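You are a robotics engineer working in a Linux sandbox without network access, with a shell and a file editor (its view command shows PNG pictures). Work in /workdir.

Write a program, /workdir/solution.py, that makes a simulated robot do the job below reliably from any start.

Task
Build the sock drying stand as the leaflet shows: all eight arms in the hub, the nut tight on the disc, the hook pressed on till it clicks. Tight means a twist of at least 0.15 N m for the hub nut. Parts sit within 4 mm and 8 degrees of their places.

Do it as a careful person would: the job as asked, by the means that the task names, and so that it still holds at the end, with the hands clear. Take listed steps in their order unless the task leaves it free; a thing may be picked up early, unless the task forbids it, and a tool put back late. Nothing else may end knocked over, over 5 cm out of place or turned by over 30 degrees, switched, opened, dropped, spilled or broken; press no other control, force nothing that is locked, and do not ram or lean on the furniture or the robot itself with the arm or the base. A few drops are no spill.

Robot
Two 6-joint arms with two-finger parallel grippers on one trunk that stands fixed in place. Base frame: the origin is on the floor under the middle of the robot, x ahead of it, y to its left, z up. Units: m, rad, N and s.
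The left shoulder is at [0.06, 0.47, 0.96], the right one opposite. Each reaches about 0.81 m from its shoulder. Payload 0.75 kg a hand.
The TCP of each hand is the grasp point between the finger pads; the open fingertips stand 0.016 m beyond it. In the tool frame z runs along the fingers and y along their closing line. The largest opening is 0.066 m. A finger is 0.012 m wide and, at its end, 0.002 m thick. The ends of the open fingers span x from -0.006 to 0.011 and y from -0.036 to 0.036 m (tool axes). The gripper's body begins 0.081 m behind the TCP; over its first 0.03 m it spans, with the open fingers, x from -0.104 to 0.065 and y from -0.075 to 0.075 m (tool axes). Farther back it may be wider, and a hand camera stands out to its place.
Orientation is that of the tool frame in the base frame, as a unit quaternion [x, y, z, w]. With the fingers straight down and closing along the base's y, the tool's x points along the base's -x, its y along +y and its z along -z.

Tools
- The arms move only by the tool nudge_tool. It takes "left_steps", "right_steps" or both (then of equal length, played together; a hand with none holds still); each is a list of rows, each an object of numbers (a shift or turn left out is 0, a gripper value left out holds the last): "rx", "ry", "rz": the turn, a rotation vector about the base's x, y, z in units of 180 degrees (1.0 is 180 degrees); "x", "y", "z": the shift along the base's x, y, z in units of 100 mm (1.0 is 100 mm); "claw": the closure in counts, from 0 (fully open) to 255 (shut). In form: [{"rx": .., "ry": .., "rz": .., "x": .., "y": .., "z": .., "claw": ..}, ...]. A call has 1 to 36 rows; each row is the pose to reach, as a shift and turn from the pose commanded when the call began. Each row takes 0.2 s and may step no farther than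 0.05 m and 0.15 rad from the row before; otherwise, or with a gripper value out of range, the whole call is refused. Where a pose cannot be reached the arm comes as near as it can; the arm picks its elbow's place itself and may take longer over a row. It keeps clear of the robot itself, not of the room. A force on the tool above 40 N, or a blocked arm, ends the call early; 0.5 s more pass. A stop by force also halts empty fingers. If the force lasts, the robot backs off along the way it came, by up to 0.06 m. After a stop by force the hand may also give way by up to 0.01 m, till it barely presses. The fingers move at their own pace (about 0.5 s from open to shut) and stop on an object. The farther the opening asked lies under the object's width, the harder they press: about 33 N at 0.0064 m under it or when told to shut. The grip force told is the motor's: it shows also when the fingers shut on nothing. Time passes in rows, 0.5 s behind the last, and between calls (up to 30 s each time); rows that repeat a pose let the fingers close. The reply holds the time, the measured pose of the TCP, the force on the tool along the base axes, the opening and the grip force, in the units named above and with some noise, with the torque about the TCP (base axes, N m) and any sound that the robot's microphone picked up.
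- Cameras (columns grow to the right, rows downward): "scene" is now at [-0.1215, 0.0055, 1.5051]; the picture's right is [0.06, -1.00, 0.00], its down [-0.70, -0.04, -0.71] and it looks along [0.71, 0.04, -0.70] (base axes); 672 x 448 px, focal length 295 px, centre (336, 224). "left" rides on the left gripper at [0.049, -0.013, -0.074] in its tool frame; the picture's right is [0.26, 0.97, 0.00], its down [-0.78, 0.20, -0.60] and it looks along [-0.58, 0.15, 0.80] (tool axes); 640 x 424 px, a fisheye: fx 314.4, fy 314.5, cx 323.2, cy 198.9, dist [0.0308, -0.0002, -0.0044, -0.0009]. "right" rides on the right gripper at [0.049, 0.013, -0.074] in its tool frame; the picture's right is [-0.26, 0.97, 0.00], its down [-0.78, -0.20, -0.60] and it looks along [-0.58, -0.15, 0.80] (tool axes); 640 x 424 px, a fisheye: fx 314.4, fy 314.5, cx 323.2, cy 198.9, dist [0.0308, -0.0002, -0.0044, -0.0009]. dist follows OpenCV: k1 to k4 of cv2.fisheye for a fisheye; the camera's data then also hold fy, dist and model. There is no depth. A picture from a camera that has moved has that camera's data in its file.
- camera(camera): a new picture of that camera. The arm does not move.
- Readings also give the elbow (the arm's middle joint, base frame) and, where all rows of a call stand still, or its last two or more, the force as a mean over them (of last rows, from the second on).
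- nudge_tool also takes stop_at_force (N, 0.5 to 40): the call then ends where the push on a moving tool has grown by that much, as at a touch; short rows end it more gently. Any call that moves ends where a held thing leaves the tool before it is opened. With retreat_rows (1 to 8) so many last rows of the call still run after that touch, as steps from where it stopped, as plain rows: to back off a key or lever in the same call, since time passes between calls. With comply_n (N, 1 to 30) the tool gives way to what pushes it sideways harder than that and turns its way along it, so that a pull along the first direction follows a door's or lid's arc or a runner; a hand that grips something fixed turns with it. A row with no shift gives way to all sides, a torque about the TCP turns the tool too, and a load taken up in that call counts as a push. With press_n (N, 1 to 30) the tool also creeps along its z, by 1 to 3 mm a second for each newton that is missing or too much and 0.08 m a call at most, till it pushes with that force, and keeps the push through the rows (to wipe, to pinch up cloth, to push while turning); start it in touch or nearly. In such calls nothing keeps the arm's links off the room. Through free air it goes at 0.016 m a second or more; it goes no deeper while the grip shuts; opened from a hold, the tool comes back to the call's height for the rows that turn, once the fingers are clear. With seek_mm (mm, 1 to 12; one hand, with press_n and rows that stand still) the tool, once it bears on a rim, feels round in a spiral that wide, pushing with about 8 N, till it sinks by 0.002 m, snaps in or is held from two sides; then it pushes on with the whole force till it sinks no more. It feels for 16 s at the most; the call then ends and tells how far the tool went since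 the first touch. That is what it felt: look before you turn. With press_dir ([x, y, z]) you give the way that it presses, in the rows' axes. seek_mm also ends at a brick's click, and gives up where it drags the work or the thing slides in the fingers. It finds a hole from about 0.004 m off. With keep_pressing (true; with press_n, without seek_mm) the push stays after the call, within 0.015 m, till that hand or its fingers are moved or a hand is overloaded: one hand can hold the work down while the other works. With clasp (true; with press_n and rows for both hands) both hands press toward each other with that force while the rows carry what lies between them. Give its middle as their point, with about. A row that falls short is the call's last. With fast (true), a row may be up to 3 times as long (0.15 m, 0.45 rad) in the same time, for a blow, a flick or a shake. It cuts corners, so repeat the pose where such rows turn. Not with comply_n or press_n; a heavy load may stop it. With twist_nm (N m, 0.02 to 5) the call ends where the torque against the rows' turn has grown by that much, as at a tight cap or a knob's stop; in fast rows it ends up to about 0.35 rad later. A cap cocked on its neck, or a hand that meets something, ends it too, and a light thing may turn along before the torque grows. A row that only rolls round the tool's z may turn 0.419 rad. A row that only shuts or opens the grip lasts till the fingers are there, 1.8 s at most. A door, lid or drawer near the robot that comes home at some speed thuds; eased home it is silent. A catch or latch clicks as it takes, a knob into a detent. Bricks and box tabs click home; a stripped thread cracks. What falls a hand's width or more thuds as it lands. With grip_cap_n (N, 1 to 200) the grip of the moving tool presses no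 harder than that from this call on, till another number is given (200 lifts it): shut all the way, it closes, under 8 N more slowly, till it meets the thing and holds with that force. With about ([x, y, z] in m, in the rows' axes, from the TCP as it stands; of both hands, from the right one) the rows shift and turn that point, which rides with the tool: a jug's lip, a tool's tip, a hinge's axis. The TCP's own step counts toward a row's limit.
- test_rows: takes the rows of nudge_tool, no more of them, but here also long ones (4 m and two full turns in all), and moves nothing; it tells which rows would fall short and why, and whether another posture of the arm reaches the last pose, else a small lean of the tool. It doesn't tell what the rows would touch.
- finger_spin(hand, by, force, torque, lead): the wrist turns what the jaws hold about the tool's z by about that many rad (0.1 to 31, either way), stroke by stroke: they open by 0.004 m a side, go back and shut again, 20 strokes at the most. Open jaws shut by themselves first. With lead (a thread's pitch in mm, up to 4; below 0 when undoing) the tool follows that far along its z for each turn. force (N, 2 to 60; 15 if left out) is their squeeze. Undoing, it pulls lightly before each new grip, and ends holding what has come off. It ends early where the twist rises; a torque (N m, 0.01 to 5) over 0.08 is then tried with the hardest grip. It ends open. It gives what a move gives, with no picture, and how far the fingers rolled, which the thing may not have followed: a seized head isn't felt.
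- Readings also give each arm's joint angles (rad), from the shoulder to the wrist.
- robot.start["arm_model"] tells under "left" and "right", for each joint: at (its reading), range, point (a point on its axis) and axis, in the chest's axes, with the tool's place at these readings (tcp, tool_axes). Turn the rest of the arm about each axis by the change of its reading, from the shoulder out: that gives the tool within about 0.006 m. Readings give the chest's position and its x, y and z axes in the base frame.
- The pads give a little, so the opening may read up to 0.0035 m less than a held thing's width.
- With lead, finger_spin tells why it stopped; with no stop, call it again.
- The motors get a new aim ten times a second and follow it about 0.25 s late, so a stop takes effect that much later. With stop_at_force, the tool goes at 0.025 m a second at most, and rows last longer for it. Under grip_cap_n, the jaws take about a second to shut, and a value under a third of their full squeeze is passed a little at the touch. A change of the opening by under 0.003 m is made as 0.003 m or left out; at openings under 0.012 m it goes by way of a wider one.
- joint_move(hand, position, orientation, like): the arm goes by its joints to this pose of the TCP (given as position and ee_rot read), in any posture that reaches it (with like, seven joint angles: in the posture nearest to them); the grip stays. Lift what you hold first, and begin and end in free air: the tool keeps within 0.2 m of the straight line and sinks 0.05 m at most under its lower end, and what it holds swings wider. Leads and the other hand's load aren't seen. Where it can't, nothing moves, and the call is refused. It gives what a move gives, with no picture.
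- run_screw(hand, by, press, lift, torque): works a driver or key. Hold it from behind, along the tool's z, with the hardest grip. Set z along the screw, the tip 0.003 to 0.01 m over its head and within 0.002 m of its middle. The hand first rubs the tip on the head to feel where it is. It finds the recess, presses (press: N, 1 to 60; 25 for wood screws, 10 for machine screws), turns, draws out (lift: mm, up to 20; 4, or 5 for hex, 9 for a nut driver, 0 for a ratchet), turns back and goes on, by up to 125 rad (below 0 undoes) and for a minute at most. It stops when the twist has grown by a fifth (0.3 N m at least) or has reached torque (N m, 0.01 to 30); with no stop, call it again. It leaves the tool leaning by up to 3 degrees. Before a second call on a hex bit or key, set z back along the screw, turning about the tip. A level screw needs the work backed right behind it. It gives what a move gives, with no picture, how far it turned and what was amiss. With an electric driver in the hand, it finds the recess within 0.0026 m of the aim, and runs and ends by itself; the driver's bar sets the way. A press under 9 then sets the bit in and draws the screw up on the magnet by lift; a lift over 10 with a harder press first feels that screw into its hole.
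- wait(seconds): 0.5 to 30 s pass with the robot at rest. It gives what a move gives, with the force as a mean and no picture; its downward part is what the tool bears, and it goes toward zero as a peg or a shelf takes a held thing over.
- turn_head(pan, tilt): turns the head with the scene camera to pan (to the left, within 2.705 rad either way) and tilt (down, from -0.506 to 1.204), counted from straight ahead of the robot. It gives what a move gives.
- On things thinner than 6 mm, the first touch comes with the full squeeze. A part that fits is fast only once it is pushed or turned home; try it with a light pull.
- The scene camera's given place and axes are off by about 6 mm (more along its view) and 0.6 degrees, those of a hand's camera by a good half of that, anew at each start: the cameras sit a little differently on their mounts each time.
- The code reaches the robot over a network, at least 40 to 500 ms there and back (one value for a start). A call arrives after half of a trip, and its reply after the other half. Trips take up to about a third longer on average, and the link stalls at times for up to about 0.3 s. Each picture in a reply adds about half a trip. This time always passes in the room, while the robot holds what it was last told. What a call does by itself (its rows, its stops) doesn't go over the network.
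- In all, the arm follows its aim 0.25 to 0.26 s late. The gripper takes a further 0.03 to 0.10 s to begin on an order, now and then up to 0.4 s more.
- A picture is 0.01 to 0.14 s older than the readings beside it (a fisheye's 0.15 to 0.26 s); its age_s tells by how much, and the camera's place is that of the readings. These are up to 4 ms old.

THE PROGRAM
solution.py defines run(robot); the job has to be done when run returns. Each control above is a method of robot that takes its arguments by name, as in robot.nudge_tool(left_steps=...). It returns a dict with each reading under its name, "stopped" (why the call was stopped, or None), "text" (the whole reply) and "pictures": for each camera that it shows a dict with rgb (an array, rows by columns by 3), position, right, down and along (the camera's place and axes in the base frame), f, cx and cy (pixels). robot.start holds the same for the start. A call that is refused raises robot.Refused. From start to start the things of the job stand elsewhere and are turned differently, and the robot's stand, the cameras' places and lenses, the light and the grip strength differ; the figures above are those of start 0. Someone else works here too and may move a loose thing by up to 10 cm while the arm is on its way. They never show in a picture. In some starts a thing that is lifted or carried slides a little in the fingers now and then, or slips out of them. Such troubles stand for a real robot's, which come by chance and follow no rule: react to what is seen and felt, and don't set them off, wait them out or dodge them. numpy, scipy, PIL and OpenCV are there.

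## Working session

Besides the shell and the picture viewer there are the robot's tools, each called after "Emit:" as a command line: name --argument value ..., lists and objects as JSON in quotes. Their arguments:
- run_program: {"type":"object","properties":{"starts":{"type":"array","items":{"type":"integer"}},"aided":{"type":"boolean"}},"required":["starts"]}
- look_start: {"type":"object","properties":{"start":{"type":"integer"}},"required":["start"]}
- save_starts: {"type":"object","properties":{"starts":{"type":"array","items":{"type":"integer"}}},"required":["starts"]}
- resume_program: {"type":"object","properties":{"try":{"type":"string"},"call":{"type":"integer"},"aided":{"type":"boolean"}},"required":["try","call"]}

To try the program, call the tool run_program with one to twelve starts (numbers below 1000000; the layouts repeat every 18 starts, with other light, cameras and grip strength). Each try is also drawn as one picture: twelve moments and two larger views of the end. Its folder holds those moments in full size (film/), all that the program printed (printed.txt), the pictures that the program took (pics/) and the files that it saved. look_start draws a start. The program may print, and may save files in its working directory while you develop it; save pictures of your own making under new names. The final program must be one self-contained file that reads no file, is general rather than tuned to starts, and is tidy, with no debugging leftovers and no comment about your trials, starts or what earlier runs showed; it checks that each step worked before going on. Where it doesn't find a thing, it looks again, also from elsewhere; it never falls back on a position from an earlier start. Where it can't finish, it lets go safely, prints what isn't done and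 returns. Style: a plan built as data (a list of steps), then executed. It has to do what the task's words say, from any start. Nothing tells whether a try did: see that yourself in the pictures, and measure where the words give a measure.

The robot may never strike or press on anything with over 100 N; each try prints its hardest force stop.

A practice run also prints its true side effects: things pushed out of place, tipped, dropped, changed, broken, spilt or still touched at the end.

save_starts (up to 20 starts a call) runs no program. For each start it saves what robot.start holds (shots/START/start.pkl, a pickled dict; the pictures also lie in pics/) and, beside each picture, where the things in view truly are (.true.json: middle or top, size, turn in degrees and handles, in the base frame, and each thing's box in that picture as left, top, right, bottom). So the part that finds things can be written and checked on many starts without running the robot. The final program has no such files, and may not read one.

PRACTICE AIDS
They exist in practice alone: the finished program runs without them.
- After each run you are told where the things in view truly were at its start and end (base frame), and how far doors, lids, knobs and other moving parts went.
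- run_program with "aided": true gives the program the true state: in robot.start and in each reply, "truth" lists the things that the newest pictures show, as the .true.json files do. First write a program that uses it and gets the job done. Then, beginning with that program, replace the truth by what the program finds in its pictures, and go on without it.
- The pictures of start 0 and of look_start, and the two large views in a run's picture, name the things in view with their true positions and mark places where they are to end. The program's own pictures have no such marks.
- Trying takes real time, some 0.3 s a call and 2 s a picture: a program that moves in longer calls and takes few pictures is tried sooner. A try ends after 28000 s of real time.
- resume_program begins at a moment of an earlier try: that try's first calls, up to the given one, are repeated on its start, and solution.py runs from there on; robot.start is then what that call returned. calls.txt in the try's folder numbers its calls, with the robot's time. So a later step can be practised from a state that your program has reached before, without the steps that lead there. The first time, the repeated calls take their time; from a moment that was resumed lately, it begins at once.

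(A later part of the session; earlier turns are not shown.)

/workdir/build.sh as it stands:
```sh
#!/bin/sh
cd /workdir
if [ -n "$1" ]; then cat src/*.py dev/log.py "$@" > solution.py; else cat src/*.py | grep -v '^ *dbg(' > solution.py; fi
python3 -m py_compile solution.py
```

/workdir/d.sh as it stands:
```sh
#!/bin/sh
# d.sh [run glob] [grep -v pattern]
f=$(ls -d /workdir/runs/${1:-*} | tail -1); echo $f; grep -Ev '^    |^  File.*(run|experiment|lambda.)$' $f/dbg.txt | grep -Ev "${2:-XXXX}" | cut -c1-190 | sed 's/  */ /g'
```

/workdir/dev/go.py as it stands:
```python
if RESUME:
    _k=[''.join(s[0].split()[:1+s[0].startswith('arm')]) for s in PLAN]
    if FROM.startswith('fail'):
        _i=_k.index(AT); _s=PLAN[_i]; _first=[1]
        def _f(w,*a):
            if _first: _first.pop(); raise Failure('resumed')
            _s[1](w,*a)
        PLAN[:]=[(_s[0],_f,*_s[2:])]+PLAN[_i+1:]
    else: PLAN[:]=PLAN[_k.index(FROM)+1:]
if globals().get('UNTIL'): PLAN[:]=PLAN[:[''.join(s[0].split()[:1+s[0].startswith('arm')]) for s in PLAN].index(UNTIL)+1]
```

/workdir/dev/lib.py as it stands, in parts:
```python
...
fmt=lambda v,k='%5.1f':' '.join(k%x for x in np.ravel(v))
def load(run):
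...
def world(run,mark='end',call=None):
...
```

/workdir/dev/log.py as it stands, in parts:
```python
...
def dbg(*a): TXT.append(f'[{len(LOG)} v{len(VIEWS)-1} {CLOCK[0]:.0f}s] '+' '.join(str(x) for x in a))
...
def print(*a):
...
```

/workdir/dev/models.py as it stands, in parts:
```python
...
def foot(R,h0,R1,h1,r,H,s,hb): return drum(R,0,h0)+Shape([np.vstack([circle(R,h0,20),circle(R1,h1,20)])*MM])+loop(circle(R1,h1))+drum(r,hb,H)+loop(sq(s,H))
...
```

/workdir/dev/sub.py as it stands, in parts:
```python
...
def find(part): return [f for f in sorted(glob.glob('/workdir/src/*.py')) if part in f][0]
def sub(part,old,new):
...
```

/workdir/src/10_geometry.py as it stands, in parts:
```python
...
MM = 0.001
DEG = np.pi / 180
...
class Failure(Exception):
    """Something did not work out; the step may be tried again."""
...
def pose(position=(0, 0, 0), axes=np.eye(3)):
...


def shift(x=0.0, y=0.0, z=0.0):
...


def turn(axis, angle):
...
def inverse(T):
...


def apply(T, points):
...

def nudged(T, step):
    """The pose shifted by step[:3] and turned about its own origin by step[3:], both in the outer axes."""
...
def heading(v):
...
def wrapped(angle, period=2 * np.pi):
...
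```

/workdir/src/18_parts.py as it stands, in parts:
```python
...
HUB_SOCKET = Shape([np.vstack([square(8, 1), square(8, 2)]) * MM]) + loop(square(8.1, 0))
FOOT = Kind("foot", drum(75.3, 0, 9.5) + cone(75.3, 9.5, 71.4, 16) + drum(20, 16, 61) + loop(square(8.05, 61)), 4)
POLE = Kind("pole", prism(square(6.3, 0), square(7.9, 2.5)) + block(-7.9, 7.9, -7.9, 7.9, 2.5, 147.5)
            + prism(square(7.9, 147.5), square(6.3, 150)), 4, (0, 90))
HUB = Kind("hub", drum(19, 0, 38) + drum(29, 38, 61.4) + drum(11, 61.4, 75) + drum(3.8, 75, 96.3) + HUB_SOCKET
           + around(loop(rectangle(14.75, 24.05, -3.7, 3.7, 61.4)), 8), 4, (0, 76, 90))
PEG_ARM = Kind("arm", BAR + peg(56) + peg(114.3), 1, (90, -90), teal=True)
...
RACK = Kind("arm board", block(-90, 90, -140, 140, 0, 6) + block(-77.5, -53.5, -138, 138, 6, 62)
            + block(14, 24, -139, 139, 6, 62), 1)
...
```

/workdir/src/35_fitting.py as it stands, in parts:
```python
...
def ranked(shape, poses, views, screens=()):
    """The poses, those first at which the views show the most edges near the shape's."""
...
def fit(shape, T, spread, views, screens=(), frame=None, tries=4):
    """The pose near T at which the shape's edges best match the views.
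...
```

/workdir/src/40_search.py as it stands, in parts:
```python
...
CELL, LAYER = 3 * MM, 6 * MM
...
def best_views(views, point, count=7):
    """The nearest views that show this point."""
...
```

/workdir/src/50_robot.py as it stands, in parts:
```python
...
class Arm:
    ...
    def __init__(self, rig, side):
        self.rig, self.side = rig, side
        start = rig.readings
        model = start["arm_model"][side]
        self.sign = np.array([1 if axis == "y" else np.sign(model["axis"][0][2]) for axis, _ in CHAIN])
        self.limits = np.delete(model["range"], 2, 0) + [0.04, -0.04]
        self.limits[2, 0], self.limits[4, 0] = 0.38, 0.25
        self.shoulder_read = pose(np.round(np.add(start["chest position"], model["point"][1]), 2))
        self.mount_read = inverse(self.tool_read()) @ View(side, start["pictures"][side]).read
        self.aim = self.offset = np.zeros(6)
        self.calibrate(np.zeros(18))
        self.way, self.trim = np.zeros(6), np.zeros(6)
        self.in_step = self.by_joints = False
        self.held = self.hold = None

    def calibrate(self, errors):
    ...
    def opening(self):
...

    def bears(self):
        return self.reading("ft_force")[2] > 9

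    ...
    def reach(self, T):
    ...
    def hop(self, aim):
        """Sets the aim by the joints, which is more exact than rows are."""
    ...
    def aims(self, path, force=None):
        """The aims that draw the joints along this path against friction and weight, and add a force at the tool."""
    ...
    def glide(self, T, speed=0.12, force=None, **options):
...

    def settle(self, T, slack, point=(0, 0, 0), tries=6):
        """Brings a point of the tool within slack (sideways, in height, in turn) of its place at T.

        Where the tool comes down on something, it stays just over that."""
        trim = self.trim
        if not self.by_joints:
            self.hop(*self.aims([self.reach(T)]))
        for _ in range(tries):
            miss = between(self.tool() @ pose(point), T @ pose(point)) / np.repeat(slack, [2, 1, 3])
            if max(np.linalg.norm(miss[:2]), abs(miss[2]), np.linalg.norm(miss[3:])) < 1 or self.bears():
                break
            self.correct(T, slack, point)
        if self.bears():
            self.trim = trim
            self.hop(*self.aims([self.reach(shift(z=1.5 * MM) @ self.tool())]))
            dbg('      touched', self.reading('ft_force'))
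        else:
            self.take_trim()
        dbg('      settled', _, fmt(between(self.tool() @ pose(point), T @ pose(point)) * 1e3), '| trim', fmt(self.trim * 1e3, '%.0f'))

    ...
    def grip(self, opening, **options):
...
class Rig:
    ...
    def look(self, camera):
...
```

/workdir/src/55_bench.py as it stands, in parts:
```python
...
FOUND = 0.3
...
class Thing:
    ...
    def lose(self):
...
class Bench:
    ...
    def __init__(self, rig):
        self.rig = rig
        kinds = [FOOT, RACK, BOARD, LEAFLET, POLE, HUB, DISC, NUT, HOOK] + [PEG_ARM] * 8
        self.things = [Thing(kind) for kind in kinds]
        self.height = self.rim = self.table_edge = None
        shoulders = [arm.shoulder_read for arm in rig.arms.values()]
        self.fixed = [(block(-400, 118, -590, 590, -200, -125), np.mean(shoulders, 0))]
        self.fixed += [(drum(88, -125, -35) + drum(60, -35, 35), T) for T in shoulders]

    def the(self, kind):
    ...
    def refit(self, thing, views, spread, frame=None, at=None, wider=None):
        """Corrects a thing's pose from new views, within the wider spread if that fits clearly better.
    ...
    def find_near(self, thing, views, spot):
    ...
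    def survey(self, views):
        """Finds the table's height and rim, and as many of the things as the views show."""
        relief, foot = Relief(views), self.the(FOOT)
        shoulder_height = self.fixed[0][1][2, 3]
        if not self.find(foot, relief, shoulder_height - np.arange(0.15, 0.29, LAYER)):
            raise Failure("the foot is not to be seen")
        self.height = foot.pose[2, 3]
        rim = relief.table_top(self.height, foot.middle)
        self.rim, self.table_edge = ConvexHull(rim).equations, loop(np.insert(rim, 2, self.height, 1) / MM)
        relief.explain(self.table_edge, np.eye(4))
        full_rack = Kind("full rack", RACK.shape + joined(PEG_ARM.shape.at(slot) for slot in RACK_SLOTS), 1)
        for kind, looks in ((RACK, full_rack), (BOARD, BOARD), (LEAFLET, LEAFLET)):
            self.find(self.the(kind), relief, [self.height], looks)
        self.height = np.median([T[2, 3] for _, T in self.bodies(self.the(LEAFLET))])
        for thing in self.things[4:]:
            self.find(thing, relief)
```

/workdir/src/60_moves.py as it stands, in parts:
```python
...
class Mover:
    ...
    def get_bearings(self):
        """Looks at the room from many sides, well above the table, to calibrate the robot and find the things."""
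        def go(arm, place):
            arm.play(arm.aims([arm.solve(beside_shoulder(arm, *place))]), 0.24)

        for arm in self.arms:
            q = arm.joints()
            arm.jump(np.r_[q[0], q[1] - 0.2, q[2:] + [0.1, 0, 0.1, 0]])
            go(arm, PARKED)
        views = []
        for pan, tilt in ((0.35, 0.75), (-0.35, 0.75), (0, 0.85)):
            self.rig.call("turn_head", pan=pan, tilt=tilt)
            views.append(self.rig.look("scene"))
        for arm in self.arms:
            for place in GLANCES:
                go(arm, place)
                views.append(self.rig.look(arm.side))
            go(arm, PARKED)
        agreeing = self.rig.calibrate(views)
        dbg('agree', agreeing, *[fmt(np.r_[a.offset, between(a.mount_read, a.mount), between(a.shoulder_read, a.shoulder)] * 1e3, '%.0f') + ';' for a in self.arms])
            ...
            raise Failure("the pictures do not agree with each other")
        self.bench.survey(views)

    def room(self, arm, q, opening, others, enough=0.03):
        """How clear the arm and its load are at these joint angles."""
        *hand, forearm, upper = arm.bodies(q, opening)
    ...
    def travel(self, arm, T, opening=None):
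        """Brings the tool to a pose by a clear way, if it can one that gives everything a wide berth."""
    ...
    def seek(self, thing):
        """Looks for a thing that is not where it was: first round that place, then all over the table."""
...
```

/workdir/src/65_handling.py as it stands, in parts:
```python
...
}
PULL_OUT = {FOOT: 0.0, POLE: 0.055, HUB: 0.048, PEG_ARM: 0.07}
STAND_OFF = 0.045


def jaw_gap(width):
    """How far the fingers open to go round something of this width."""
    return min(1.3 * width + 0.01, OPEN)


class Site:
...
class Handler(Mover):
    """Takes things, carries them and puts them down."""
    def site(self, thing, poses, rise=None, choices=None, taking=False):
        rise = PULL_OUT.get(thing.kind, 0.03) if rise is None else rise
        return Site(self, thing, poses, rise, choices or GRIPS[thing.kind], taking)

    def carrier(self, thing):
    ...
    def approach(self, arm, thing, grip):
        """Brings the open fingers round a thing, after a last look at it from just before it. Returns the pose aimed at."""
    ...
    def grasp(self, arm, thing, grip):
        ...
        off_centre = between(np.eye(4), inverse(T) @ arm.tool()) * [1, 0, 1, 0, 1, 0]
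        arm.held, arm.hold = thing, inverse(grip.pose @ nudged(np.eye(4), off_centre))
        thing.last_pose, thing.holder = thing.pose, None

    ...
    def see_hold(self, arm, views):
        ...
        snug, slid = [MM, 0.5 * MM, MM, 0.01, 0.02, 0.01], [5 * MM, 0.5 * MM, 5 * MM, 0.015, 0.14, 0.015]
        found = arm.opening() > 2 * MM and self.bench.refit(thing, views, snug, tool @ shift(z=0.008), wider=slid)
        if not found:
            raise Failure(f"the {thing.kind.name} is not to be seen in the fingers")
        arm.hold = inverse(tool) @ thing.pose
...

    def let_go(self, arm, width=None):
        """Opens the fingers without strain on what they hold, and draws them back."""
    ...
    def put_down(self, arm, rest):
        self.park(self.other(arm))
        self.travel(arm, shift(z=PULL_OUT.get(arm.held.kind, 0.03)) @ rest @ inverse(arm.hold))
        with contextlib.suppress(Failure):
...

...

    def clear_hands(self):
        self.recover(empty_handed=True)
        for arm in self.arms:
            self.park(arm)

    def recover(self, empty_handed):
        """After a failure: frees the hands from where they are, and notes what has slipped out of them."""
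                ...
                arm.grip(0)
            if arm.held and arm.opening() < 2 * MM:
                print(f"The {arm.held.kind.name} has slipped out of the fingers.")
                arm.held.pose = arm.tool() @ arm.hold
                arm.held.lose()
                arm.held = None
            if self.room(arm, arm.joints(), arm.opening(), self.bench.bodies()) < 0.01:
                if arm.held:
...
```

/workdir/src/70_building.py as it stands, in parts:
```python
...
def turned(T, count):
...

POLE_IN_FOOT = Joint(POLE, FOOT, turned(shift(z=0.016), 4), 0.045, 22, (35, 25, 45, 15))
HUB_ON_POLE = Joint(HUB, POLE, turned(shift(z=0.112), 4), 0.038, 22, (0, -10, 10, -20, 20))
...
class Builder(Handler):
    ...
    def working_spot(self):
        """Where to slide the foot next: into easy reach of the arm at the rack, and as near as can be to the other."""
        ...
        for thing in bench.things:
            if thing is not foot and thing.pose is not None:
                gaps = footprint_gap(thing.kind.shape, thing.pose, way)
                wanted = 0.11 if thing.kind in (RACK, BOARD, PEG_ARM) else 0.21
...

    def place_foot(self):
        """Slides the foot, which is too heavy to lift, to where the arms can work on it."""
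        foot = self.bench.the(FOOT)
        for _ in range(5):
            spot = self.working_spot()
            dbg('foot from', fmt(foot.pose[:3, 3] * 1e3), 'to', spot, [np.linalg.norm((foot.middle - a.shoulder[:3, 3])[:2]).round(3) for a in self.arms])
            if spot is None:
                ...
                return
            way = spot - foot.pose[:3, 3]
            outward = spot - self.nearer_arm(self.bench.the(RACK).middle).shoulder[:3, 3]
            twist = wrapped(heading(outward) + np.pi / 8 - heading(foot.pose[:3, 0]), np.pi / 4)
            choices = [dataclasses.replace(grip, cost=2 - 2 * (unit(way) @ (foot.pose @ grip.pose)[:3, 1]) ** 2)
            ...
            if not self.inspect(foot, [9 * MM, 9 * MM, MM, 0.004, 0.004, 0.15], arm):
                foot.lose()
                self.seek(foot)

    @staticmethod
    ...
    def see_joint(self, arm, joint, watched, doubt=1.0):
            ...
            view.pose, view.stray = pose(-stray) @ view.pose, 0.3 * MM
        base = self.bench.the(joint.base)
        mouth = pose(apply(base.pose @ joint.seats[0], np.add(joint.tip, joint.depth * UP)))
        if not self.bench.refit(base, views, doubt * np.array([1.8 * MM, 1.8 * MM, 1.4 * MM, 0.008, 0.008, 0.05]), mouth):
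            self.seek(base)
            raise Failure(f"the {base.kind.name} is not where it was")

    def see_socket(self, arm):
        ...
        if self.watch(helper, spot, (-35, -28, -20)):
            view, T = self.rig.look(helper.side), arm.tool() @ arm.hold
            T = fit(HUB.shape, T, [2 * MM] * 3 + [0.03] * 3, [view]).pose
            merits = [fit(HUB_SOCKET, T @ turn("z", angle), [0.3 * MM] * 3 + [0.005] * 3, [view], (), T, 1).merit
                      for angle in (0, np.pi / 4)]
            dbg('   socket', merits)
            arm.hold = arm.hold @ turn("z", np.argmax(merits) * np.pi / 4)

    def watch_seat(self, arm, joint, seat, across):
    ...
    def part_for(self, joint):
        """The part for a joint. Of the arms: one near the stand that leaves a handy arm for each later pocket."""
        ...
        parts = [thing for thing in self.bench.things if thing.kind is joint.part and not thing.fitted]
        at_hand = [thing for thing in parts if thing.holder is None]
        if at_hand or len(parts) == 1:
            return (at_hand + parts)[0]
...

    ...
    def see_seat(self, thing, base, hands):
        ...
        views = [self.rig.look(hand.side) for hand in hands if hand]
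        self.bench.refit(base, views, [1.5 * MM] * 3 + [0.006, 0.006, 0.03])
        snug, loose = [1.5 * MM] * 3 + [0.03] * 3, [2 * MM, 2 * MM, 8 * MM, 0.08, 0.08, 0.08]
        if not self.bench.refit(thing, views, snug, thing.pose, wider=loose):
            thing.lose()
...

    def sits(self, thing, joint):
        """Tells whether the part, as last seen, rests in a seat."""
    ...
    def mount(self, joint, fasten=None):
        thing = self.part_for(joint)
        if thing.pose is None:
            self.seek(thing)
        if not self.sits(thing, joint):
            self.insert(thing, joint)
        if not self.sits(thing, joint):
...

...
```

```bash
cd /workdir && cat > dev/yaws.py <<'E'
# yaws.py RUN a b : estimated minus true yaw (deg, mod 90) of foot/pole/hub fits
exec(open('/workdir/dev/lib.py').read())
L,V,D=load(sys.argv[1]+'*')
for v in V[int(sys.argv[2]):int(sys.argv[3])]:
    out=[]
    for k,T,m in v.fits:
        t=[t for t in v.truth or [] if t['name'].endswith(k)]
        T=v.pose@T
        if t and k in('foot','pole','hub'): out.append('%s m%.2f true %.0f d %.1f'%(k,m,t[0]['yaw'],wrapped(heading(T[:3,0])-t[0]['yaw']*DEG,np.pi/2)/DEG))
    if out: print(v.n,v.camera[0],' | '.join(out))
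E
python3 dev/yaws.py 029_start4 30 60; python3 dev/yaws.py 029_start14 38 70; grep -n "def wrapped" -A4 src/10*
```

```text
30 r pole m0.50 true -91 d -0.2
31 l foot m0.61 true 99 d -0.9
32 l foot m0.63 true 99 d -0.0
33 r pole m0.39 true -91 d -0.5
34 l pole m0.40 true -80 d -0.6 | foot m0.53 true 99 d -0.2
35 r pole m0.40 true -80 d -0.6 | foot m0.53 true 99 d -0.2
36 l pole m0.51 true -81 d -0.1 | foot m0.56 true 99 d -0.0
37 l pole m0.51 true -81 d -0.1 | foot m0.56 true 99 d -0.0
38 r pole m0.51 true -81 d -0.1 | foot m0.56 true 99 d -0.0
39 r foot m0.52 true 99 d 0.0 | pole m0.59 true -81 d -0.4
40 l foot m0.52 true 99 d 0.0 | pole m0.59 true -81 d -0.4
41 r hub m0.67 true -176 d 0.3
43 l hub m0.51 true 97 d 0.6 | pole m0.70 true -81 d -6.6
44 r hub m0.51 true 97 d 0.6 | pole m0.70 true -81 d -6.6
45 l hub m0.57 true 92 d 0.1 | pole m0.60 true -81 d -6.9
46 l hub m0.57 true 92 d 0.1 | pole m0.60 true -81 d -6.9
47 r hub m0.57 true 92 d 0.1 | pole m0.60 true -81 d -6.9
49 l hub m0.54 true 93 d -0.3 | pole m0.65 true -81 d -6.3
50 r hub m0.54 true 93 d -0.3 | pole m0.65 true -81 d -6.3
51 l hub m0.54 true 93 d -0.1 | pole m0.52 true -81 d -5.9
52 l hub m0.54 true 93 d -0.1 | pole m0.52 true -81 d -5.9
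53 r hub m0.54 true 93 d -0.1 | pole m0.52 true -81 d -5.9
55 l hub m0.55 true 93 d 0.2 | pole m0.67 true -81 d -6.4
56 r hub m0.55 true 93 d 0.2 | pole m0.67 true -81 d -6.4
57 l hub m0.57 true 93 d -0.3 | pole m0.56 true -81 d -6.4
58 l hub m0.57 true 93 d -0.3 | pole m0.56 true -81 d -6.4
59 r hub m0.57 true 93 d -0.3 | pole m0.56 true -81 d -6.4
38 l pole m0.62 true -126 d -0.0 | foot m0.56 true 53 d 1.2
39 l pole m0.62 true -126 d -0.0 | foot m0.56 true 53 d 1.2
40 r pole m0.62 true -126 d -0.0 | foot m0.56 true 53 d 1.2
41 r foot m0.52 true 53 d 1.2 | pole m0.54 true -127 d -0.2
42 l foot m0.52 true 53 d 1.2 | pole m0.54 true -127 d -0.2
43 r hub m0.61 true -11 d 0.7
45 l hub m0.13 true -89 d -38.9
46 r hub m0.13 true -89 d -38.9
48 l hub m0.07 true -93 d -34.4
49 r hub m0.07 true -93 d -34.4
50 r hub m0.09 true -34 d 43.5
51 r hub m0.06 true -3 d 6.5
52 r hub m0.04 true -3 d 13.4
53 r hub m0.04 true -3 d 13.4
54 r hub m0.04 true -3 d 13.4
55 r hub m0.42 true -3 d 30.8
57 l hub m0.46 true 75 d -22.0 | pole m0.61 true -127 d -0.0
58 r hub m0.46 true 75 d -22.0 | pole m0.61 true -127 d -0.0
59 l hub m0.47 true 75 d -22.2 | pole m0.63 true -127 d 0.1
60 l hub m0.47 true 75 d -22.2 | pole m0.63 true -127 d 0.1
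61 r hub m0.47 true 75 d -22.2 | pole m0.63 true -127 d 0.1
63 l hub m0.44 true 121 d 22.0 | pole m0.56 true -127 d 4.2
64 r hub m0.44 true 121 d 22.0 | pole m0.56 true -127 d 4.2
65 l hub m0.50 true 125 d 21.8 | pole m0.59 true -127 d 4.2
66 l hub m0.50 true 125 d 21.8 | pole m0.59 true -127 d 4.2
67 r hub m0.50 true 125 d 21.8 | pole m0.59 true -127 d 4.2
68 r hub m0.29 true 23 d -22.8
80:def wrapped(angle, period=2 * np.pi):
81-    return (angle + period / 2) % period - period / 2
82-
83-
84-def angle_between(a, b):
```

```bash
cd /workdir && cat src/40_search.py; ./d.sh '029_start11' 'feel' | tail -32
```

```text
# ---------------------------------------------------------------- searching the table

CELL, LAYER = 3 * MM, 6 * MM
WORK_AREA = np.array([[0.15, -0.72], [0.93, 0.66]])
PAIRS = np.triu_indices(3)


def screened(view, screens, step=8):
    """Which pixels show nothing of the table, since they lie outside the lens or on one of the screens."""
    rows, columns = view.rgb.shape[:2]
    pixels = np.stack(np.meshgrid(np.arange(columns // step), np.arange(rows // step)), -1) * step + (step - 1) / 2
    far = apply(view.pose, 2 * view.rays(pixels)).reshape(-1, 3)
    blind = hidden(far, view.pose[:3, 3], screens, 3 * MM).reshape(pixels.shape[:2]) | ~view.shows(pixels)
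    return cv2.resize(blind.astype(np.float32), (columns, rows)) > 0.2


def edge_directions(view):
    """A picture at half size of which directions in space the edges allow, and of where it shows the room."""
    x, y = (1e-4 * slope.astype(np.float32) for slope in view.slopes)
    xx, xy, yy = (cv2.GaussianBlur((a * b).mean(2), (0, 0), 1.3)[::2, ::2] for a, b in ((x, x), (x, y), (y, y)))
    clear = ~screened(view, view.screens)[::2, ::2]
    strength = clear * np.hypot(xx - yy, 2 * xy) / (xx + yy + FAINT ** 2)
    angle = np.arctan2(2 * xy, xx - yy) / 2
    pixels = 2.0 * np.stack(np.meshgrid(*map(np.arange, xx.shape[::-1])), -1)
    ray = view.rays(pixels) @ view.pose[:3, :3].T
    across = unit(view.rays(pixels + np.stack([np.cos(angle), np.sin(angle)], -1)) @ view.pose[:3, :3].T - ray)
    along = np.cross(ray, across)
    i, j = PAIRS
    tensor = strength[..., None] * (along[..., i] * along[..., j] - across[..., i] * across[..., j])
    return tensor[..., :3].astype(np.float32), np.dstack([tensor[..., 3:], clear]).astype(np.float32)


def template(shape, count=70):
    """Some of the edge samples that are seen from above: points and directions."""
    samples = []
    for eye in circle(0.2, 0.33, 5) + shape.ball[0]:
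        points = outline(shape.edges, eye)
        samples.append(np.c_[points, shape.edges[:, 3:6]][~shape.blocks(points, eye, -0.15 * MM)])
    samples = np.vstack(samples)
    return np.random.default_rng(0).permutation(samples[samples[:, 2] < 0.16])[:count]


class Relief:
    """The edges that the views agree on, in level layers over an area."""

    def __init__(self, views, area=WORK_AREA):
        self.views, self.origin = views, area[0]
        self.size = np.ceil((area[1] - area[0]) / CELL / 4).astype(int) * 4
        self.pictures = [edge_directions(view) for view in views]
        self.layers, self.explained = {}, np.zeros((0, 3))

    def overlays(self, z):
        """For each view: the pixel of each cell at this height, and how well the view resolves it."""
        x, y = ((np.arange(-1, n // 4 + 1) * 4 + 1.5) * CELL + start for n, start in zip(self.size, self.origin))
        points = np.stack(np.broadcast_arrays(x[:, None], y, z), -1)
        for view in self.views:
            distance = np.linalg.norm(points - view.pose[:3, 3], axis=2)
            coarse = np.dstack([view.project(points), np.minimum(0.3 / distance, 1) ** 2]).astype(np.float32)
            fine = cv2.resize(coarse, None, fx=4, fy=4)[4:-4, 4:-4]
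            yield fine[..., :2].copy(), fine[..., 2:]

    def layer(self, number):
        if number not in self.layers:
            total = 0
            for halves, (pixels, weight) in zip(self.pictures, self.overlays(number * LAYER)):
                total += weight * np.dstack([cv2.remap(half, pixels / 2, None, cv2.INTER_LINEAR) for half in halves])
            self.layers[number] = total[..., :6] / (total[..., 6:] + 0.08)
            self.erase(number, self.explained)
        return self.layers[number]

    def erase(self, number, points):
        marks = np.zeros(self.size + 2, np.uint8)
        cells = (points[np.abs(points[:, 2] - number * LAYER) < 2.5 * LAYER, :2] - self.origin) / CELL
        marks[tuple(np.clip(np.rint(cells).astype(int) + 1, 0, self.size + 1).T)] = 1
        self.layers[number][cv2.dilate(marks[1:-1, 1:-1], np.ones((5, 5), np.uint8)) > 0] *= 0.2

    def explain(self, shape, T):
        """Takes out the edges of a thing that has been found."""
        points = apply(T, shape.edges[:, :3])
        self.explained = np.vstack([self.explained, points])
        for number in self.layers:
            self.erase(number, points)

    def rate(self, samples, T):
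        """How well a template at this pose, shifted to each cell, matches the edges."""
        rating = np.zeros(self.size, np.float32)
        cells = np.rint(apply(T, samples[:, :3]) / [CELL, CELL, LAYER]).astype(int)
        for (i, j, k), direction in zip(cells, samples[:, 3:] @ T[:3, :3].T):
            form = (np.outer(direction, direction) * (2 - np.eye(3)))[PAIRS].astype(np.float32)
            here, there = (tuple(slice(max(0, s * d), max(0, n + s * d)) for d, n in zip((i, j), self.size))
                           for s in (-1, 1))
            rating[here] += self.layer(int(k))[there] @ form
        return rating / len(samples)

    def guesses(self, kind, rest, heights, places=3, each=3):
        """Likely poses of a thing that rests this way at one of these heights: a few at each of a few places."""
        period = 2 * np.pi / (max(kind.sides, 1) if rest[2, 2] > 0.99 else 1)
        turns = int(period * min(kind.shape.ball[1], 0.1) / (6 * MM)) + 2 if kind.sides else 1
        samples, peaks, groups = template(kind.shape.at(rest)), [], []
        for z, yaw in itertools.product(heights, np.arange(turns) * period / turns):
            rating = self.rate(samples, shift(z=z) @ turn("z", yaw))
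            for _ in range(places):
                _, best, _, cell = cv2.minMaxLoc(rating)
                peaks.append((best, self.origin + CELL * np.array(cell[::-1]), z, yaw))
                cv2.circle(rating, cell, 8, -1, -1)
        for _, where, z, yaw in sorted(peaks, key=lambda peak: -peak[0]):
            if len(groups) < places and all(np.linalg.norm(where - centre) >= 0.024 for centre, _ in groups):
                groups.append((where, []))
            for centre, yaws in groups:
                apart = all(abs(wrapped(yaw - other, period)) > period / 5 for other in yaws)
                if np.linalg.norm(where - centre) < 0.024 and len(yaws) < each and apart:
                    yaws.append(yaw)
                    yield shift(*where, z) @ turn("z", yaw) @ rest

    def table_top(self, z, spot):
        """The outline of the table, by the colour that it has around this spot."""
        votes, total = np.zeros(self.size), np.zeros(self.size)
        cells = np.stack(np.meshgrid(*map(np.arange, self.size), indexing="ij"), -1) * CELL + self.origin
        ring = np.abs(np.linalg.norm(cells - spot[:2], axis=2) - 0.13) < 0.04
        for view, (pixels, weight) in zip(self.views, self.overlays(z)):
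            colour = np.log(cv2.remap(cv2.blur(view.rgb, (3, 3)), pixels, None, cv2.INTER_LINEAR) + 10.0)
            seen = cv2.remap(1 - screened(view, view.screens).astype(np.uint8), pixels, None, cv2.INTER_NEAREST) > 0
            if (seen & ring).sum() > 0.3 * ring.sum():
                change = colour - np.median(colour[seen & ring], 0)
                votes += weight[..., 0] * seen * (change.std(2) < 0.07) * (change.mean(2) > -0.45)
                total += weight[..., 0] * seen
        bare = cv2.morphologyEx((votes > 0.6 * total).astype(np.uint8), cv2.MORPH_OPEN, np.ones((7, 7), np.uint8))
        patches = cv2.connectedComponents(bare)[1]
        points = cells[patches == np.bincount(patches[bare > 0]).argmax()]
        return points[ConvexHull(points).vertices]


def best_views(views, point, count=7):
    """The nearest views that show this point."""
    showing = [view for view in views if view.shows(view.project(point), 15)
               and not hidden(point[None], view.pose[:3, 3], view.screens)[0]]
    return sorted(showing, key=lambda view: np.linalg.norm(view.pose[:3, 3] - point))[:count]


def is_teal(rgb):
    red, green, blue = np.moveaxis(rgb, -1, 0).astype(float)
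    return (green > 1.25 * red + 5) & (blue > 1.1 * red)


def teal_share(kind, T, views, screens):
    """How much of the thing's first solid looks teal."""
    hull = kind.shape.hulls[0]
    mixes = np.random.default_rng(0).dirichlet(np.full(len(hull), 3 / len(hull)), 40)
    points, marks = apply(T, mixes @ hull), [np.zeros(1)]
    for view in views:
        pixels = view.project(points)
        seen = view.shows(pixels) & ~hidden(points, view.pose[:3, 3], view.screens + list(screens))
        marks.append(is_teal(view.rgb[tuple(np.rint(pixels[seen]).astype(int).T[::-1])]))
    return np.concatenate(marks).mean()


def fallen_arm_guesses(relief, height, others):
    """Likely poses of an arm that lies anyhow: along the longest teal streak that the other things do not explain."""
    steps = [np.arange(0, extent, 4 * MM) for extent in (*relief.size * CELL, 0.23)]
    points = np.stack(np.meshgrid(*steps), -1).reshape(-1, 3) + [*relief.origin, height + 3 * MM]
    known = [(shape, T, 0) for shape, T in others if shape in (PEG_ARM.shape, NUT.shape)]
    votes = np.zeros(len(points))
    for view in relief.views:
        marks = np.where(is_teal(view.rgb), 1, -0.7) * ~screened(view, view.screens) * ~screened(view, known, 2)
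        pixels = view.project(points)
        seen = view.shows(pixels)
        votes[seen] += marks[tuple(np.rint(pixels[seen]).astype(int).T[::-1])]
    points = points[votes > max(1.5, 0.6 * votes.max())]
    if len(points) < 25:
        return []
    streaks = [points[(np.linalg.norm(np.cross(points - a, unit(b - a)), axis=1) < 8 * MM)
                      & (np.linalg.norm(points - (a + b) / 2, axis=1) < 0.08 * (np.linalg.norm(b - a) > 0.02))]
               for a, b in np.random.default_rng(0).choice(points, (300, 2))]
    streak = max(streaks + [points[:3]], key=len)
    middle = streak.mean(0)
    axes = np.linalg.svd(streak - middle, full_matrices=False)[2].T
    poses = [pose(middle, axes * np.linalg.det(axes)) @ turn("z", end) @ turn("x", roll * DEG) @ shift(-along * MM, 0, -7 * MM)
             for end in (0, np.pi) for roll in range(0, 360, 15) for along in range(36, 85, 8)]
    poses = [T for T in poses if apply(T, PEG_ARM.shape.corners)[:, 2].min() > height - 0.01]
    return ranked(PEG_ARM.shape, poses, best_views(relief.views, middle, 4), [(*body, 0) for body in others])[:8]


def search(kind, relief, heights, others):
    """The best fit of a thing that rests somewhere in the relief, clear of the other things."""
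    screens = [(shape, T, -0.5 * MM) for shape, T in others]
    middle, radius = kind.shape.ball
    lean = min(0.1, 0.1 * (0.04 / radius) ** 2)
    spread = [3 * MM] * 3 + [lean, lean, 5 * MM / radius if kind.sides else 0.001]
    best, guesses = Fit(None), itertools.chain(*(relief.guesses(kind, rest, heights) for rest in kind.rests))
    if kind is PEG_ARM:
        spread, guesses = [4 * MM] * 3 + [0.1] * 3, fallen_arm_guesses(relief, heights[0], others)
    for T in guesses:
        if clearance([(kind.shape, T)], others, 0) < -7 * MM:
            continue
        views = best_views(relief.views, apply(T, middle))
        found = fit(kind.shape, T, spread, views, screens, tries=3)
        if found.merit > best.merit and (teal_share(kind, found.pose, views, screens) > 0.5) == kind.teal:
            best = found
    return best


[68 v30 105s] refit pole m 0.44 s 247 -0.2 -0.6 1.0 2.9 1.5 1.9 
[68 v30 105s] search hub m 0.58 s 201 309.4 -441.3 763.2
[68 v30 105s] search disc m 0.75 s 219 412.9 -282.3 746.6
[68 v30 105s] search nut m 0.48 s 154 595.7 -292.6 738.6
[68 v30 105s] search hook m 0.62 s 135 292.4 -263.2 756.8
[68 v30 105s] refit arm m 0.63 s 383 -0.2 -0.1 0.4 15.1 -8.1 0.3 
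[68 v30 105s] refit arm m 0.59 s 321 -0.1 -0.1 0.4 19.2 -6.7 2.6 
[68 v30 105s] refit arm m 0.63 s 396 -0.1 -0.2 0.6 15.7 8.0 1.4 
[68 v30 105s] refit arm m 0.70 s 433 -0.1 0.2 0.2 18.8 4.8 3.6 
[68 v30 105s] refit arm m 0.64 s 380 0.5 0.3 0.6 22.2 -47.0 -1.4 
[68 v30 105s] refit arm m 0.63 s 398 0.1 0.4 0.5 20.8 -1.0 2.7 
[68 v30 105s] refit arm m 0.60 s 392 0.3 0.4 0.2 19.1 6.5 1.4 
[68 v30 105s] refit arm m 0.59 s 383 0.3 0.6 0.4 14.2 4.4 -1.5 
[68 v30 105s] MARK find
[68 v30 105s] 
[68 v30 105s] STEP place the foot
[68 v30 105s] foot from 487.0 52.0 738.2 to [0.335 0.025 0.7376] [0.598, 0.674]
[68 v30 105s] grasp foot left lean 50 x up -0.77 skew 0 cost 0.1
[68 v30 105s] travel left [0, 1] -0.48 0.81 1.42 -1.14 0.88 1.93 room 30 16 1
[70 v31 140s] wider m 0.13 s 36 2.9 11.0 0.5 27.5 -11.3 3.6
[70 v31 140s] refit foot m 0.12 s 34 1.7 1.4 -0.9 20.9 -10.1 0.4 
[70 v31 140s] PRINT Trouble with 'place the foot': the foot is not where it was.
[70 v31 140s] MARK fail70
[70 v31 140s] 
[70 v31 140s] Traceback (most recent call last):
 File "solution.py", line 2100, in carry_out
 File "solution.py", line 1806, in place_foot
 File "solution.py", line 1787, in working_spot
TypeError: 'NoneType' object is not subscriptable

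[70 v31 140s] MARK end
[70 v31 140s] cpu 57.484821921 wall 333.32687640190125
```

```bash
cd /workdir && cat > dev/foot.py <<'E'
# foot.py RUN : true foot place whenever it changes
exec(open('/workdir/dev/lib.py').read())
for r in sorted(glob.glob(f'/workdir/runs/{sys.argv[1]}*/log.pkl')):
    d=pickle.load(open(r,'rb')); last=None; out=[]; M=sorted((S['call'],k) for k,S in d['dump']['marks'].items())
    for v in d['views']:
        t=[t for t in v['truth'] or [] if t['name'].endswith('foot')]
        if t:
            x=np.r_[np.array(t[0]['centre'][:2])*1e3,t[0]['yaw']]
            if last is not None and np.abs(x-last).max()>1.5: out.append(next((k for c,k in M if c>=v['call']),'')+':'+fmt(x-last,'%.0f').replace(' ',','))
            if last is None or np.abs(x-last).max()>1.5: last=x
    print(r.split('/')[-2],*out)
E
python3 dev/foot.py 029; ./d.sh 029_start2 'feel|travel|settled' | grep -A14 'left the tool' | head -22;  ./d.sh 029_start1 'feel|travel|settled' | grep -A12 'left the tool' | tail -9
```

```text
029_start1 place:-133,-23,-12
029_start11 end:-43,-35,0
029_start14 place:-112,27,7 place:-3,19,-1
029_start2 place:-67,26,12 place:-67,35,-349 place:-1,35,0
029_start4 place:-112,2,0
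029_start5
029_start7 place:-29,-36,-10
029_start8 place:-101,51,11
[346 v89 583s] TEXT ['stopped in row 8 (left hand): the held thing left the tool; the commanded pose is now the measured one']
[346 v89 583s] PRINT Trouble with 'arm 6 into the hub': stopped in row 8 (left hand): the held thing left the tool; the commanded pose is now the measured one.
[346 v89 583s] MARK fail346
[346 v89 583s] 
[348 v89 585s] PRINT The arm has slipped out of the fingers.
[354 v92 596s] refit arm m 0.17 s 97 3.4 2.3 -1.6 -22.9 -14.8 -23.2 
[354 v92 596s] refit arm m 0.03 s 10 2.0 -1.0 1.4 -3.4 0.7 -2.1 
[354 v92 596s] refit arm m 0.07 s 19 -2.7 -0.4 -0.1 8.3 -6.6 6.3 
[354 v92 596s] refit arm m 0.01 s 5 -0.4 -1.8 2.0 19.2 -0.2 4.2 
[354 v92 596s] refit arm m 0.04 s 17 1.3 -0.8 -1.0 -1.0 14.7 7.7 
[354 v92 596s] refit arm m 0.03 s 19 -2.0 -0.3 1.3 7.3 -1.8 18.2 
[354 v92 596s] refit arm m 0.22 s 93 -0.7 0.2 4.5 60.0 -14.8 2.9 
[354 v92 596s] search arm m 0.58 s 241 477.0 305.3 830.2
[354 v92 596s] fetch arm (0.7570275268526204, 0, 66, [0, 0])
[354 v92 596s] grasp arm left lean 5 x up 0.09 skew 0 cost 0.0
[356 v93 605s] refit arm m 0.53 s 106 -0.8 3.4 1.2 2.9 -20.1 -1.3 
[286 v74 523s] refit arm m 0.17 s 84 -1.3 -1.6 -7.5 -10.0 -46.9 -30.4 
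[286 v74 523s] refit arm m 0.05 s 25 1.4 2.5 -2.5 -28.7 -5.6 17.2 
[286 v74 523s] refit arm m 0.64 s 254 -2.1 1.3 0.4 9.3 -6.2 4.6 
[286 v74 523s] fetch arm (0.5627104560040495, 0, 59, [0, 0])
[286 v74 523s] grasp arm left lean 10 x up 0.17 skew 0 cost 0.1
[288 v75 527s] refit arm m 0.58 s 114 -0.3 0.7 0.3 13.3 -17.6 4.8 
[293 v75 533s] shut 0.0069 31.0 0.6 0.7 0.3 1.9 -1.1 1.3
[298 v77 548s] refit arm m 0.47 s 91 -0.3 0.0 0.0 8.1 -10.6 0.6 
[298 v77 548s] refit hub m 0.56 s 152 -0.6 0.6 0.7 4.3 0.7 0.9 
```

```bash
cd /workdir && cat dev/sub.py
cat > /tmp/e.py <<'E'
exec(open('/workdir/dev/sub.py').read())
sub('50','''        self.held = self.hold = None
''','''        self.held = self.hold = self.width = None
''')
sub('50','''    def bears(self):''','''    def has_slipped(self):
        return self.held and (self.width is None or abs(self.opening() - self.width) > 3 * MM)

    def bears(self):''')
sub('50','''    def settle(self, T, slack''','''    def sink(self, depth):
        """Lowers the tool by up to this depth, till it comes down on something."""
        start, sunk, before = self.tool(), 0.0, -np.inf
        while before + 0.8 * MM < sunk < depth:
            self.hop(*self.aims([self.reach(shift(z=-sunk - 4 * MM) @ start)]))
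            sunk, before = start[2, 3] - self.tool()[2, 3], sunk

    def settle(self, T, slack''')
sub('65','''        arm.held, arm.hold = thing, inverse(grip.pose @ nudged(np.eye(4), off_centre))
''','''        arm.held, arm.hold, arm.width = thing, inverse(grip.pose @ nudged(np.eye(4), off_centre)), arm.opening()
''')
sub('65','''        found = arm.opening() > 2 * MM and self.bench.refit(thing, views, snug, tool @ shift(z=0.008), wider=slid)
        if not found:
''','''        found = not arm.has_slipped() and self.bench.refit(thing, views, snug, tool @ shift(z=0.008), wider=slid)
        if not found:
            arm.width = None
''')
sub('65','''            if arm.held and arm.opening() < 2 * MM:
                print(f"The {arm.held.kind.name} has slipped out of the fingers.")
                arm.held.pose = arm.tool() @ arm.hold
                arm.held.lose()
                arm.held = None
''','''            if arm.has_slipped():
                self.give_up(arm)
''')
sub('65','''    def clear_hands(self):''','''    def give_up(self, arm):
        """Gives up a thing that has slipped. If it still hangs in the fingers, it is set down by feel where it was taken."""
        thing, tool = arm.held, arm.tool()
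        thing.pose = tool @ arm.hold
        print(f"The {thing.kind.name} has slipped.")
        if arm.opening() > 2 * MM:
            slide = max(apply(thing.pose, thing.kind.shape.corners)[:, 2].max() - tool[2, 3], 0) + 0.005
            arm.hold = inverse(tool) @ shift(z=-slide) @ thing.pose
            self.travel(arm, shift(z=pull_out(thing)) @ thing.last_pose @ inverse(arm.hold))
            arm.sink(pull_out(thing) + slide + 0.005)
            self.let_go(arm)
        arm.held = None
        thing.lose()

    def clear_hands(self):''')
sub('65','''PULL_OUT = {FOOT: 0.0, POLE: 0.055, HUB: 0.048, PEG_ARM: 0.07}
STAND_OFF = 0.045

''','''STAND_OFF = 0.045


def pull_out(thing):
    """How far a thing is lifted straight up when it is taken."""
    return {FOOT: 0.0, POLE: 0.055, HUB: 0.048, PEG_ARM: 0.07}.get(thing.kind, 0.03)

''')
import re
f=glob.glob('/workdir/src/65*')[0]; s=open(f).read()
s=s.replace('PULL_OUT.get(thing.kind, 0.03)','pull_out(thing)').replace('PULL_OUT.get(arm.held.kind, 0.03)','pull_out(arm.held)'); open(f,'w').write(s)
sub('70','''            view, T = self.rig.look(helper.side), arm.tool() @ arm.hold
            T = fit(HUB.shape, T, [2 * MM] * 3 + [0.03] * 3, [view]).pose
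            merits = [fit(HUB_SOCKET, T @ turn("z", angle), [0.3 * MM] * 3 + [0.005] * 3, [view], (), T, 1).merit
                      for angle in (0, np.pi / 4)]
            dbg('   socket', merits)
            arm.hold = arm.hold @ turn("z", np.argmax(merits) * np.pi / 4)
''','''            view, held = self.rig.look(helper.side), arm.tool() @ arm.hold
            whole = fit(HUB.shape, held, [3 * MM] * 3 + [0.05, 0.05, 0.01], [view])
            socket = max((fit(HUB_SOCKET, T, [0.3 * MM] * 3 + [0.005, 0.005, 0.08], [view], (), T, 1)
                          for T in turned(whole.pose, 48)[:12]), key=lambda found: found.merit)
            twist = wrapped(heading((inverse(held) @ socket.pose)[:3, 0]), np.pi / 2)
            dbg('   socket', 'm %.2f %.2f' % (whole.merit, socket.merit), '%.1f' % (twist / DEG))
            if socket.merit > FOUND - 0.1 and abs(twist) > 3 * DEG:
                arm.hold = arm.hold @ turn("z", twist)
''')
sub('70','''        if not self.bench.refit(base, views, doubt * np.array([1.8 * MM, 1.8 * MM, 1.4 * MM, 0.008, 0.008, 0.05]), mouth):
''','''        spread = doubt * np.array([1.8 * MM, 1.8 * MM, 1.4 * MM, 0.008, 0.008, turn_doubt(base)])
        if not self.bench.refit(base, views, spread, mouth):
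''')
sub('70','''[1.5 * MM] * 3 + [0.006, 0.006, 0.03])
        snug, loose = [1.5 * MM] * 3 + [0.03] * 3, [2 * MM, 2 * MM, 8 * MM, 0.08, 0.08, 0.08]
''','''[1.5 * MM] * 3 + [0.006, 0.006, 0.6 * turn_doubt(base)])
        snug = [1.5 * MM] * 3 + [0.03, 0.03, 0.6 * turn_doubt(thing)]
        loose = [2 * MM, 2 * MM, 8 * MM, 0.08, 0.08, 1.6 * turn_doubt(thing)]
''')
sub('70','''POLE_IN_FOOT =''','''def turn_doubt(thing):
    """How far a look may change the turn of a part on the stand. The pole's is not to be told from the side."""
    return 0.005 if thing.kind is POLE else 0.05


POLE_IN_FOOT =''')
sub('70','''        for _ in range(5):
            spot = self.working_spot()
''','''        for _ in range(6):
            if foot.pose is None:
                self.seek(foot)
            spot = self.working_spot()
''')
sub('70','''                return
            way = spot - foot.pose[:3, 3]
''','''                return
            self.recover(empty_handed=True)
            way = spot - foot.pose[:3, 3]
''')
sub('70','''                foot.lose()
                self.seek(foot)
''','''                foot.lose()
        raise Failure("the foot does not slide to its place")
''')
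sub('70','''            if thing is not foot and thing.pose is not None:
''','''            if thing is not foot and thing.pose is not None and not self.carrier(thing):
''')
sub('70','''        thing = self.part_for(joint)
        if thing.pose is None:
            self.seek(thing)
        if not self.sits(thing, joint):
''','''        thing = self.part_for(joint)
        if not self.sits(thing, joint):
''')
sub('70','''        base = self.bench.the(joint.base)
        arm = self.carrier(thing) or self.fetch''','''        base = self.bench.the(joint.base)
        if joint.base is FOOT:
            self.place_foot()
        arm = self.carrier(thing) or self.fetch''')
sub('70','''        at_hand = [thing for thing in parts if thing.holder is None]
''','''        for thing in parts:
            if thing.pose is None:
                self.seek(thing)
        at_hand = [thing for thing in parts if thing.holder is None]
''')
sub('60','''        self.bench.survey(views)
''','''        self.bench.survey(views)
        if self.bench.the(RACK).pose is None:
            self.seek(self.bench.the(RACK))
''')
sub('55','''        self.height = self.rim = self.table_edge = None
        shoulders = [arm.shoulder_read for arm in rig.arms.values()]
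''','''        shoulders = [arm.shoulder_read for arm in rig.arms.values()]
        self.heights = shoulders[0][2, 3] - np.arange(0.15, 0.29, LAYER)
        self.height, self.rim, self.table_edge = self.heights[0], None, None
''')
sub('55','''        shoulder_height = self.fixed[0][1][2, 3]
        if not self.find(foot, relief, shoulder_height - np.arange(0.15, 0.29, LAYER)):
''','''        if not self.find(foot, relief, self.heights):
''')
sub('40','''            best = found
    return best
''','''            best = found
    if best.pose is None or kind.sides < 2:
        return best
    views = best_views(relief.views, apply(best.pose, middle))
    turns = [best.pose @ turn("z", angle * DEG) for angle in range(0, 360 // kind.sides, 5)]
    found = fit(kind.shape, ranked(kind.shape, turns, views, screens)[0], [MM] * 3 + [0.04] * 3, views, screens, tries=1)
    return max(best, found, key=lambda found: found.merit)
''')
E
python3 /tmp/e.py; cat > dev/drop.py <<'E'
_take=Handler.take; _dropped=set()
def _take_and_drop(self,arm,thing,grip):
    if thing in _dropped: return _take(self,arm,thing,grip)
    _dropped.add(thing); self.grasp(arm,thing,grip)
    arm.glide(shift(z=pull_out(thing)*np.random.uniform(0.65,1) if thing.kind is PEG_ARM else 0.05)@arm.tool(),0.07)
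    arm.grip(arm.opening()+0.005); raise Failure('test drop')
Handler.take=_take_and_drop
E
cat dev/sum.py; grep -n "class Failure" -B3 -A8 src/10*; ./build.sh dev/drop.py dev/go.py
```

```text
import re,glob
def find(part): return [f for f in sorted(glob.glob('/workdir/src/*.py')) if part in f][0]
def sub(part,old,new):
    f=find(part); s=open(f).read(); assert s.count(old)==1,(s.count(old),old[:80]); open(f,'w').write(s.replace(old,new))
def put(part,name,new):
    """replace def/class `name` (with its decorators) by new text"""
    f=find(part); L=open(f).read().split('\n'); ks=[i for i,l in enumerate(L) if re.match(r'\s*(def|class) %s\b'%name,l)]; assert len(ks)==1,(name,ks)
    a=k=ks[0]; ind=len(L[k])-len(L[k].lstrip())
    while L[a-1].strip().startswith('@'): a-=1
    b=k+1
    while b<len(L) and (not L[b].strip() or len(L[b])-len(L[b].lstrip())>ind): b+=1
    while not L[b-1].strip(): b-=1
    if not new: b+=1 if ind else 2
    L[a:b]=new.strip('\n').split('\n') if new else []; open(f,'w').write('\n'.join(L))
import sys,glob,re
for d in sorted(glob.glob(f'/workdir/runs/{sys.argv[1]}*')):
    try: T=open(d+'/dbg.txt').read()
    except OSError: continue
    out=[]
    for blk in re.split(r'\] STEP ',T)[1:]:
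        n=blk.split('\n')[0].split(); n=''.join(n[:1+(n[0]=='arm')]).replace('arm','a')
        seq=''.join({'feel':'f','push':'p','PRINT':'!','stroke':'s','press':'P','relay':'R','search':'S','wider':'w','drag':'d'}.get((l.split('] ')+[''])[1].split()[0] if len((l.split('] ')+[''])[1].split()) else '','') for l in blk.split('\n'))
        out.append(n+':'+re.sub(r'(.)\1+',lambda m:m.group(1)+str(len(m.group(0))),seq))
    print(d[14:],' '.join(out[1:-1]),'wall',T.split()[-1][:4])
21-UP = np.array([0.0, 0.0, 1.0])
22-
23-
24:class Failure(Exception):
25-    """Something did not work out; the step may be tried again."""
26-
27-
28-class Stopped(Failure):
29-    """The robot ended a move early."""
30-
31-
32-# ---------------------------------------------------------------- poses (4 x 4 matrices)
```

```bash
cd /workdir && cat > /tmp/e.py <<'E'
exec(open('/workdir/dev/sub.py').read())
sub('70','''        for thing in parts:
            if thing.pose is None:''','''        for thing in [base] + parts:
            if thing.pose is None:''')
E
python3 /tmp/e.py; ./build.sh dev/drop.py dev/go.py; cat > /tmp/a.py <<'E'
exec(open('/workdir/dev/lib.py').read())
L,V,D=load('029_start14'); w=world('029_start14','fail183'); hub=w.bench.the(HUB)
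t=time.time(); print(w.bench.find_near(hub,V[52:55],hub.last_pose[:3,3]),time.time()-t, wrapped(heading(hub.pose[:3,0])+3*DEG,np.pi/4)/DEG, hub.pose[2,2])
E
python3 /tmp/a.py
```

```text
   refit hub m 0.05 s 32   0.3  -0.9  -1.6   5.5  16.7  11.0 
   search hub m 0.56 s 196 302.3   1.5 769.1
True 1.8101534843444824 -9.188599593098713 0.23204142275539746
```

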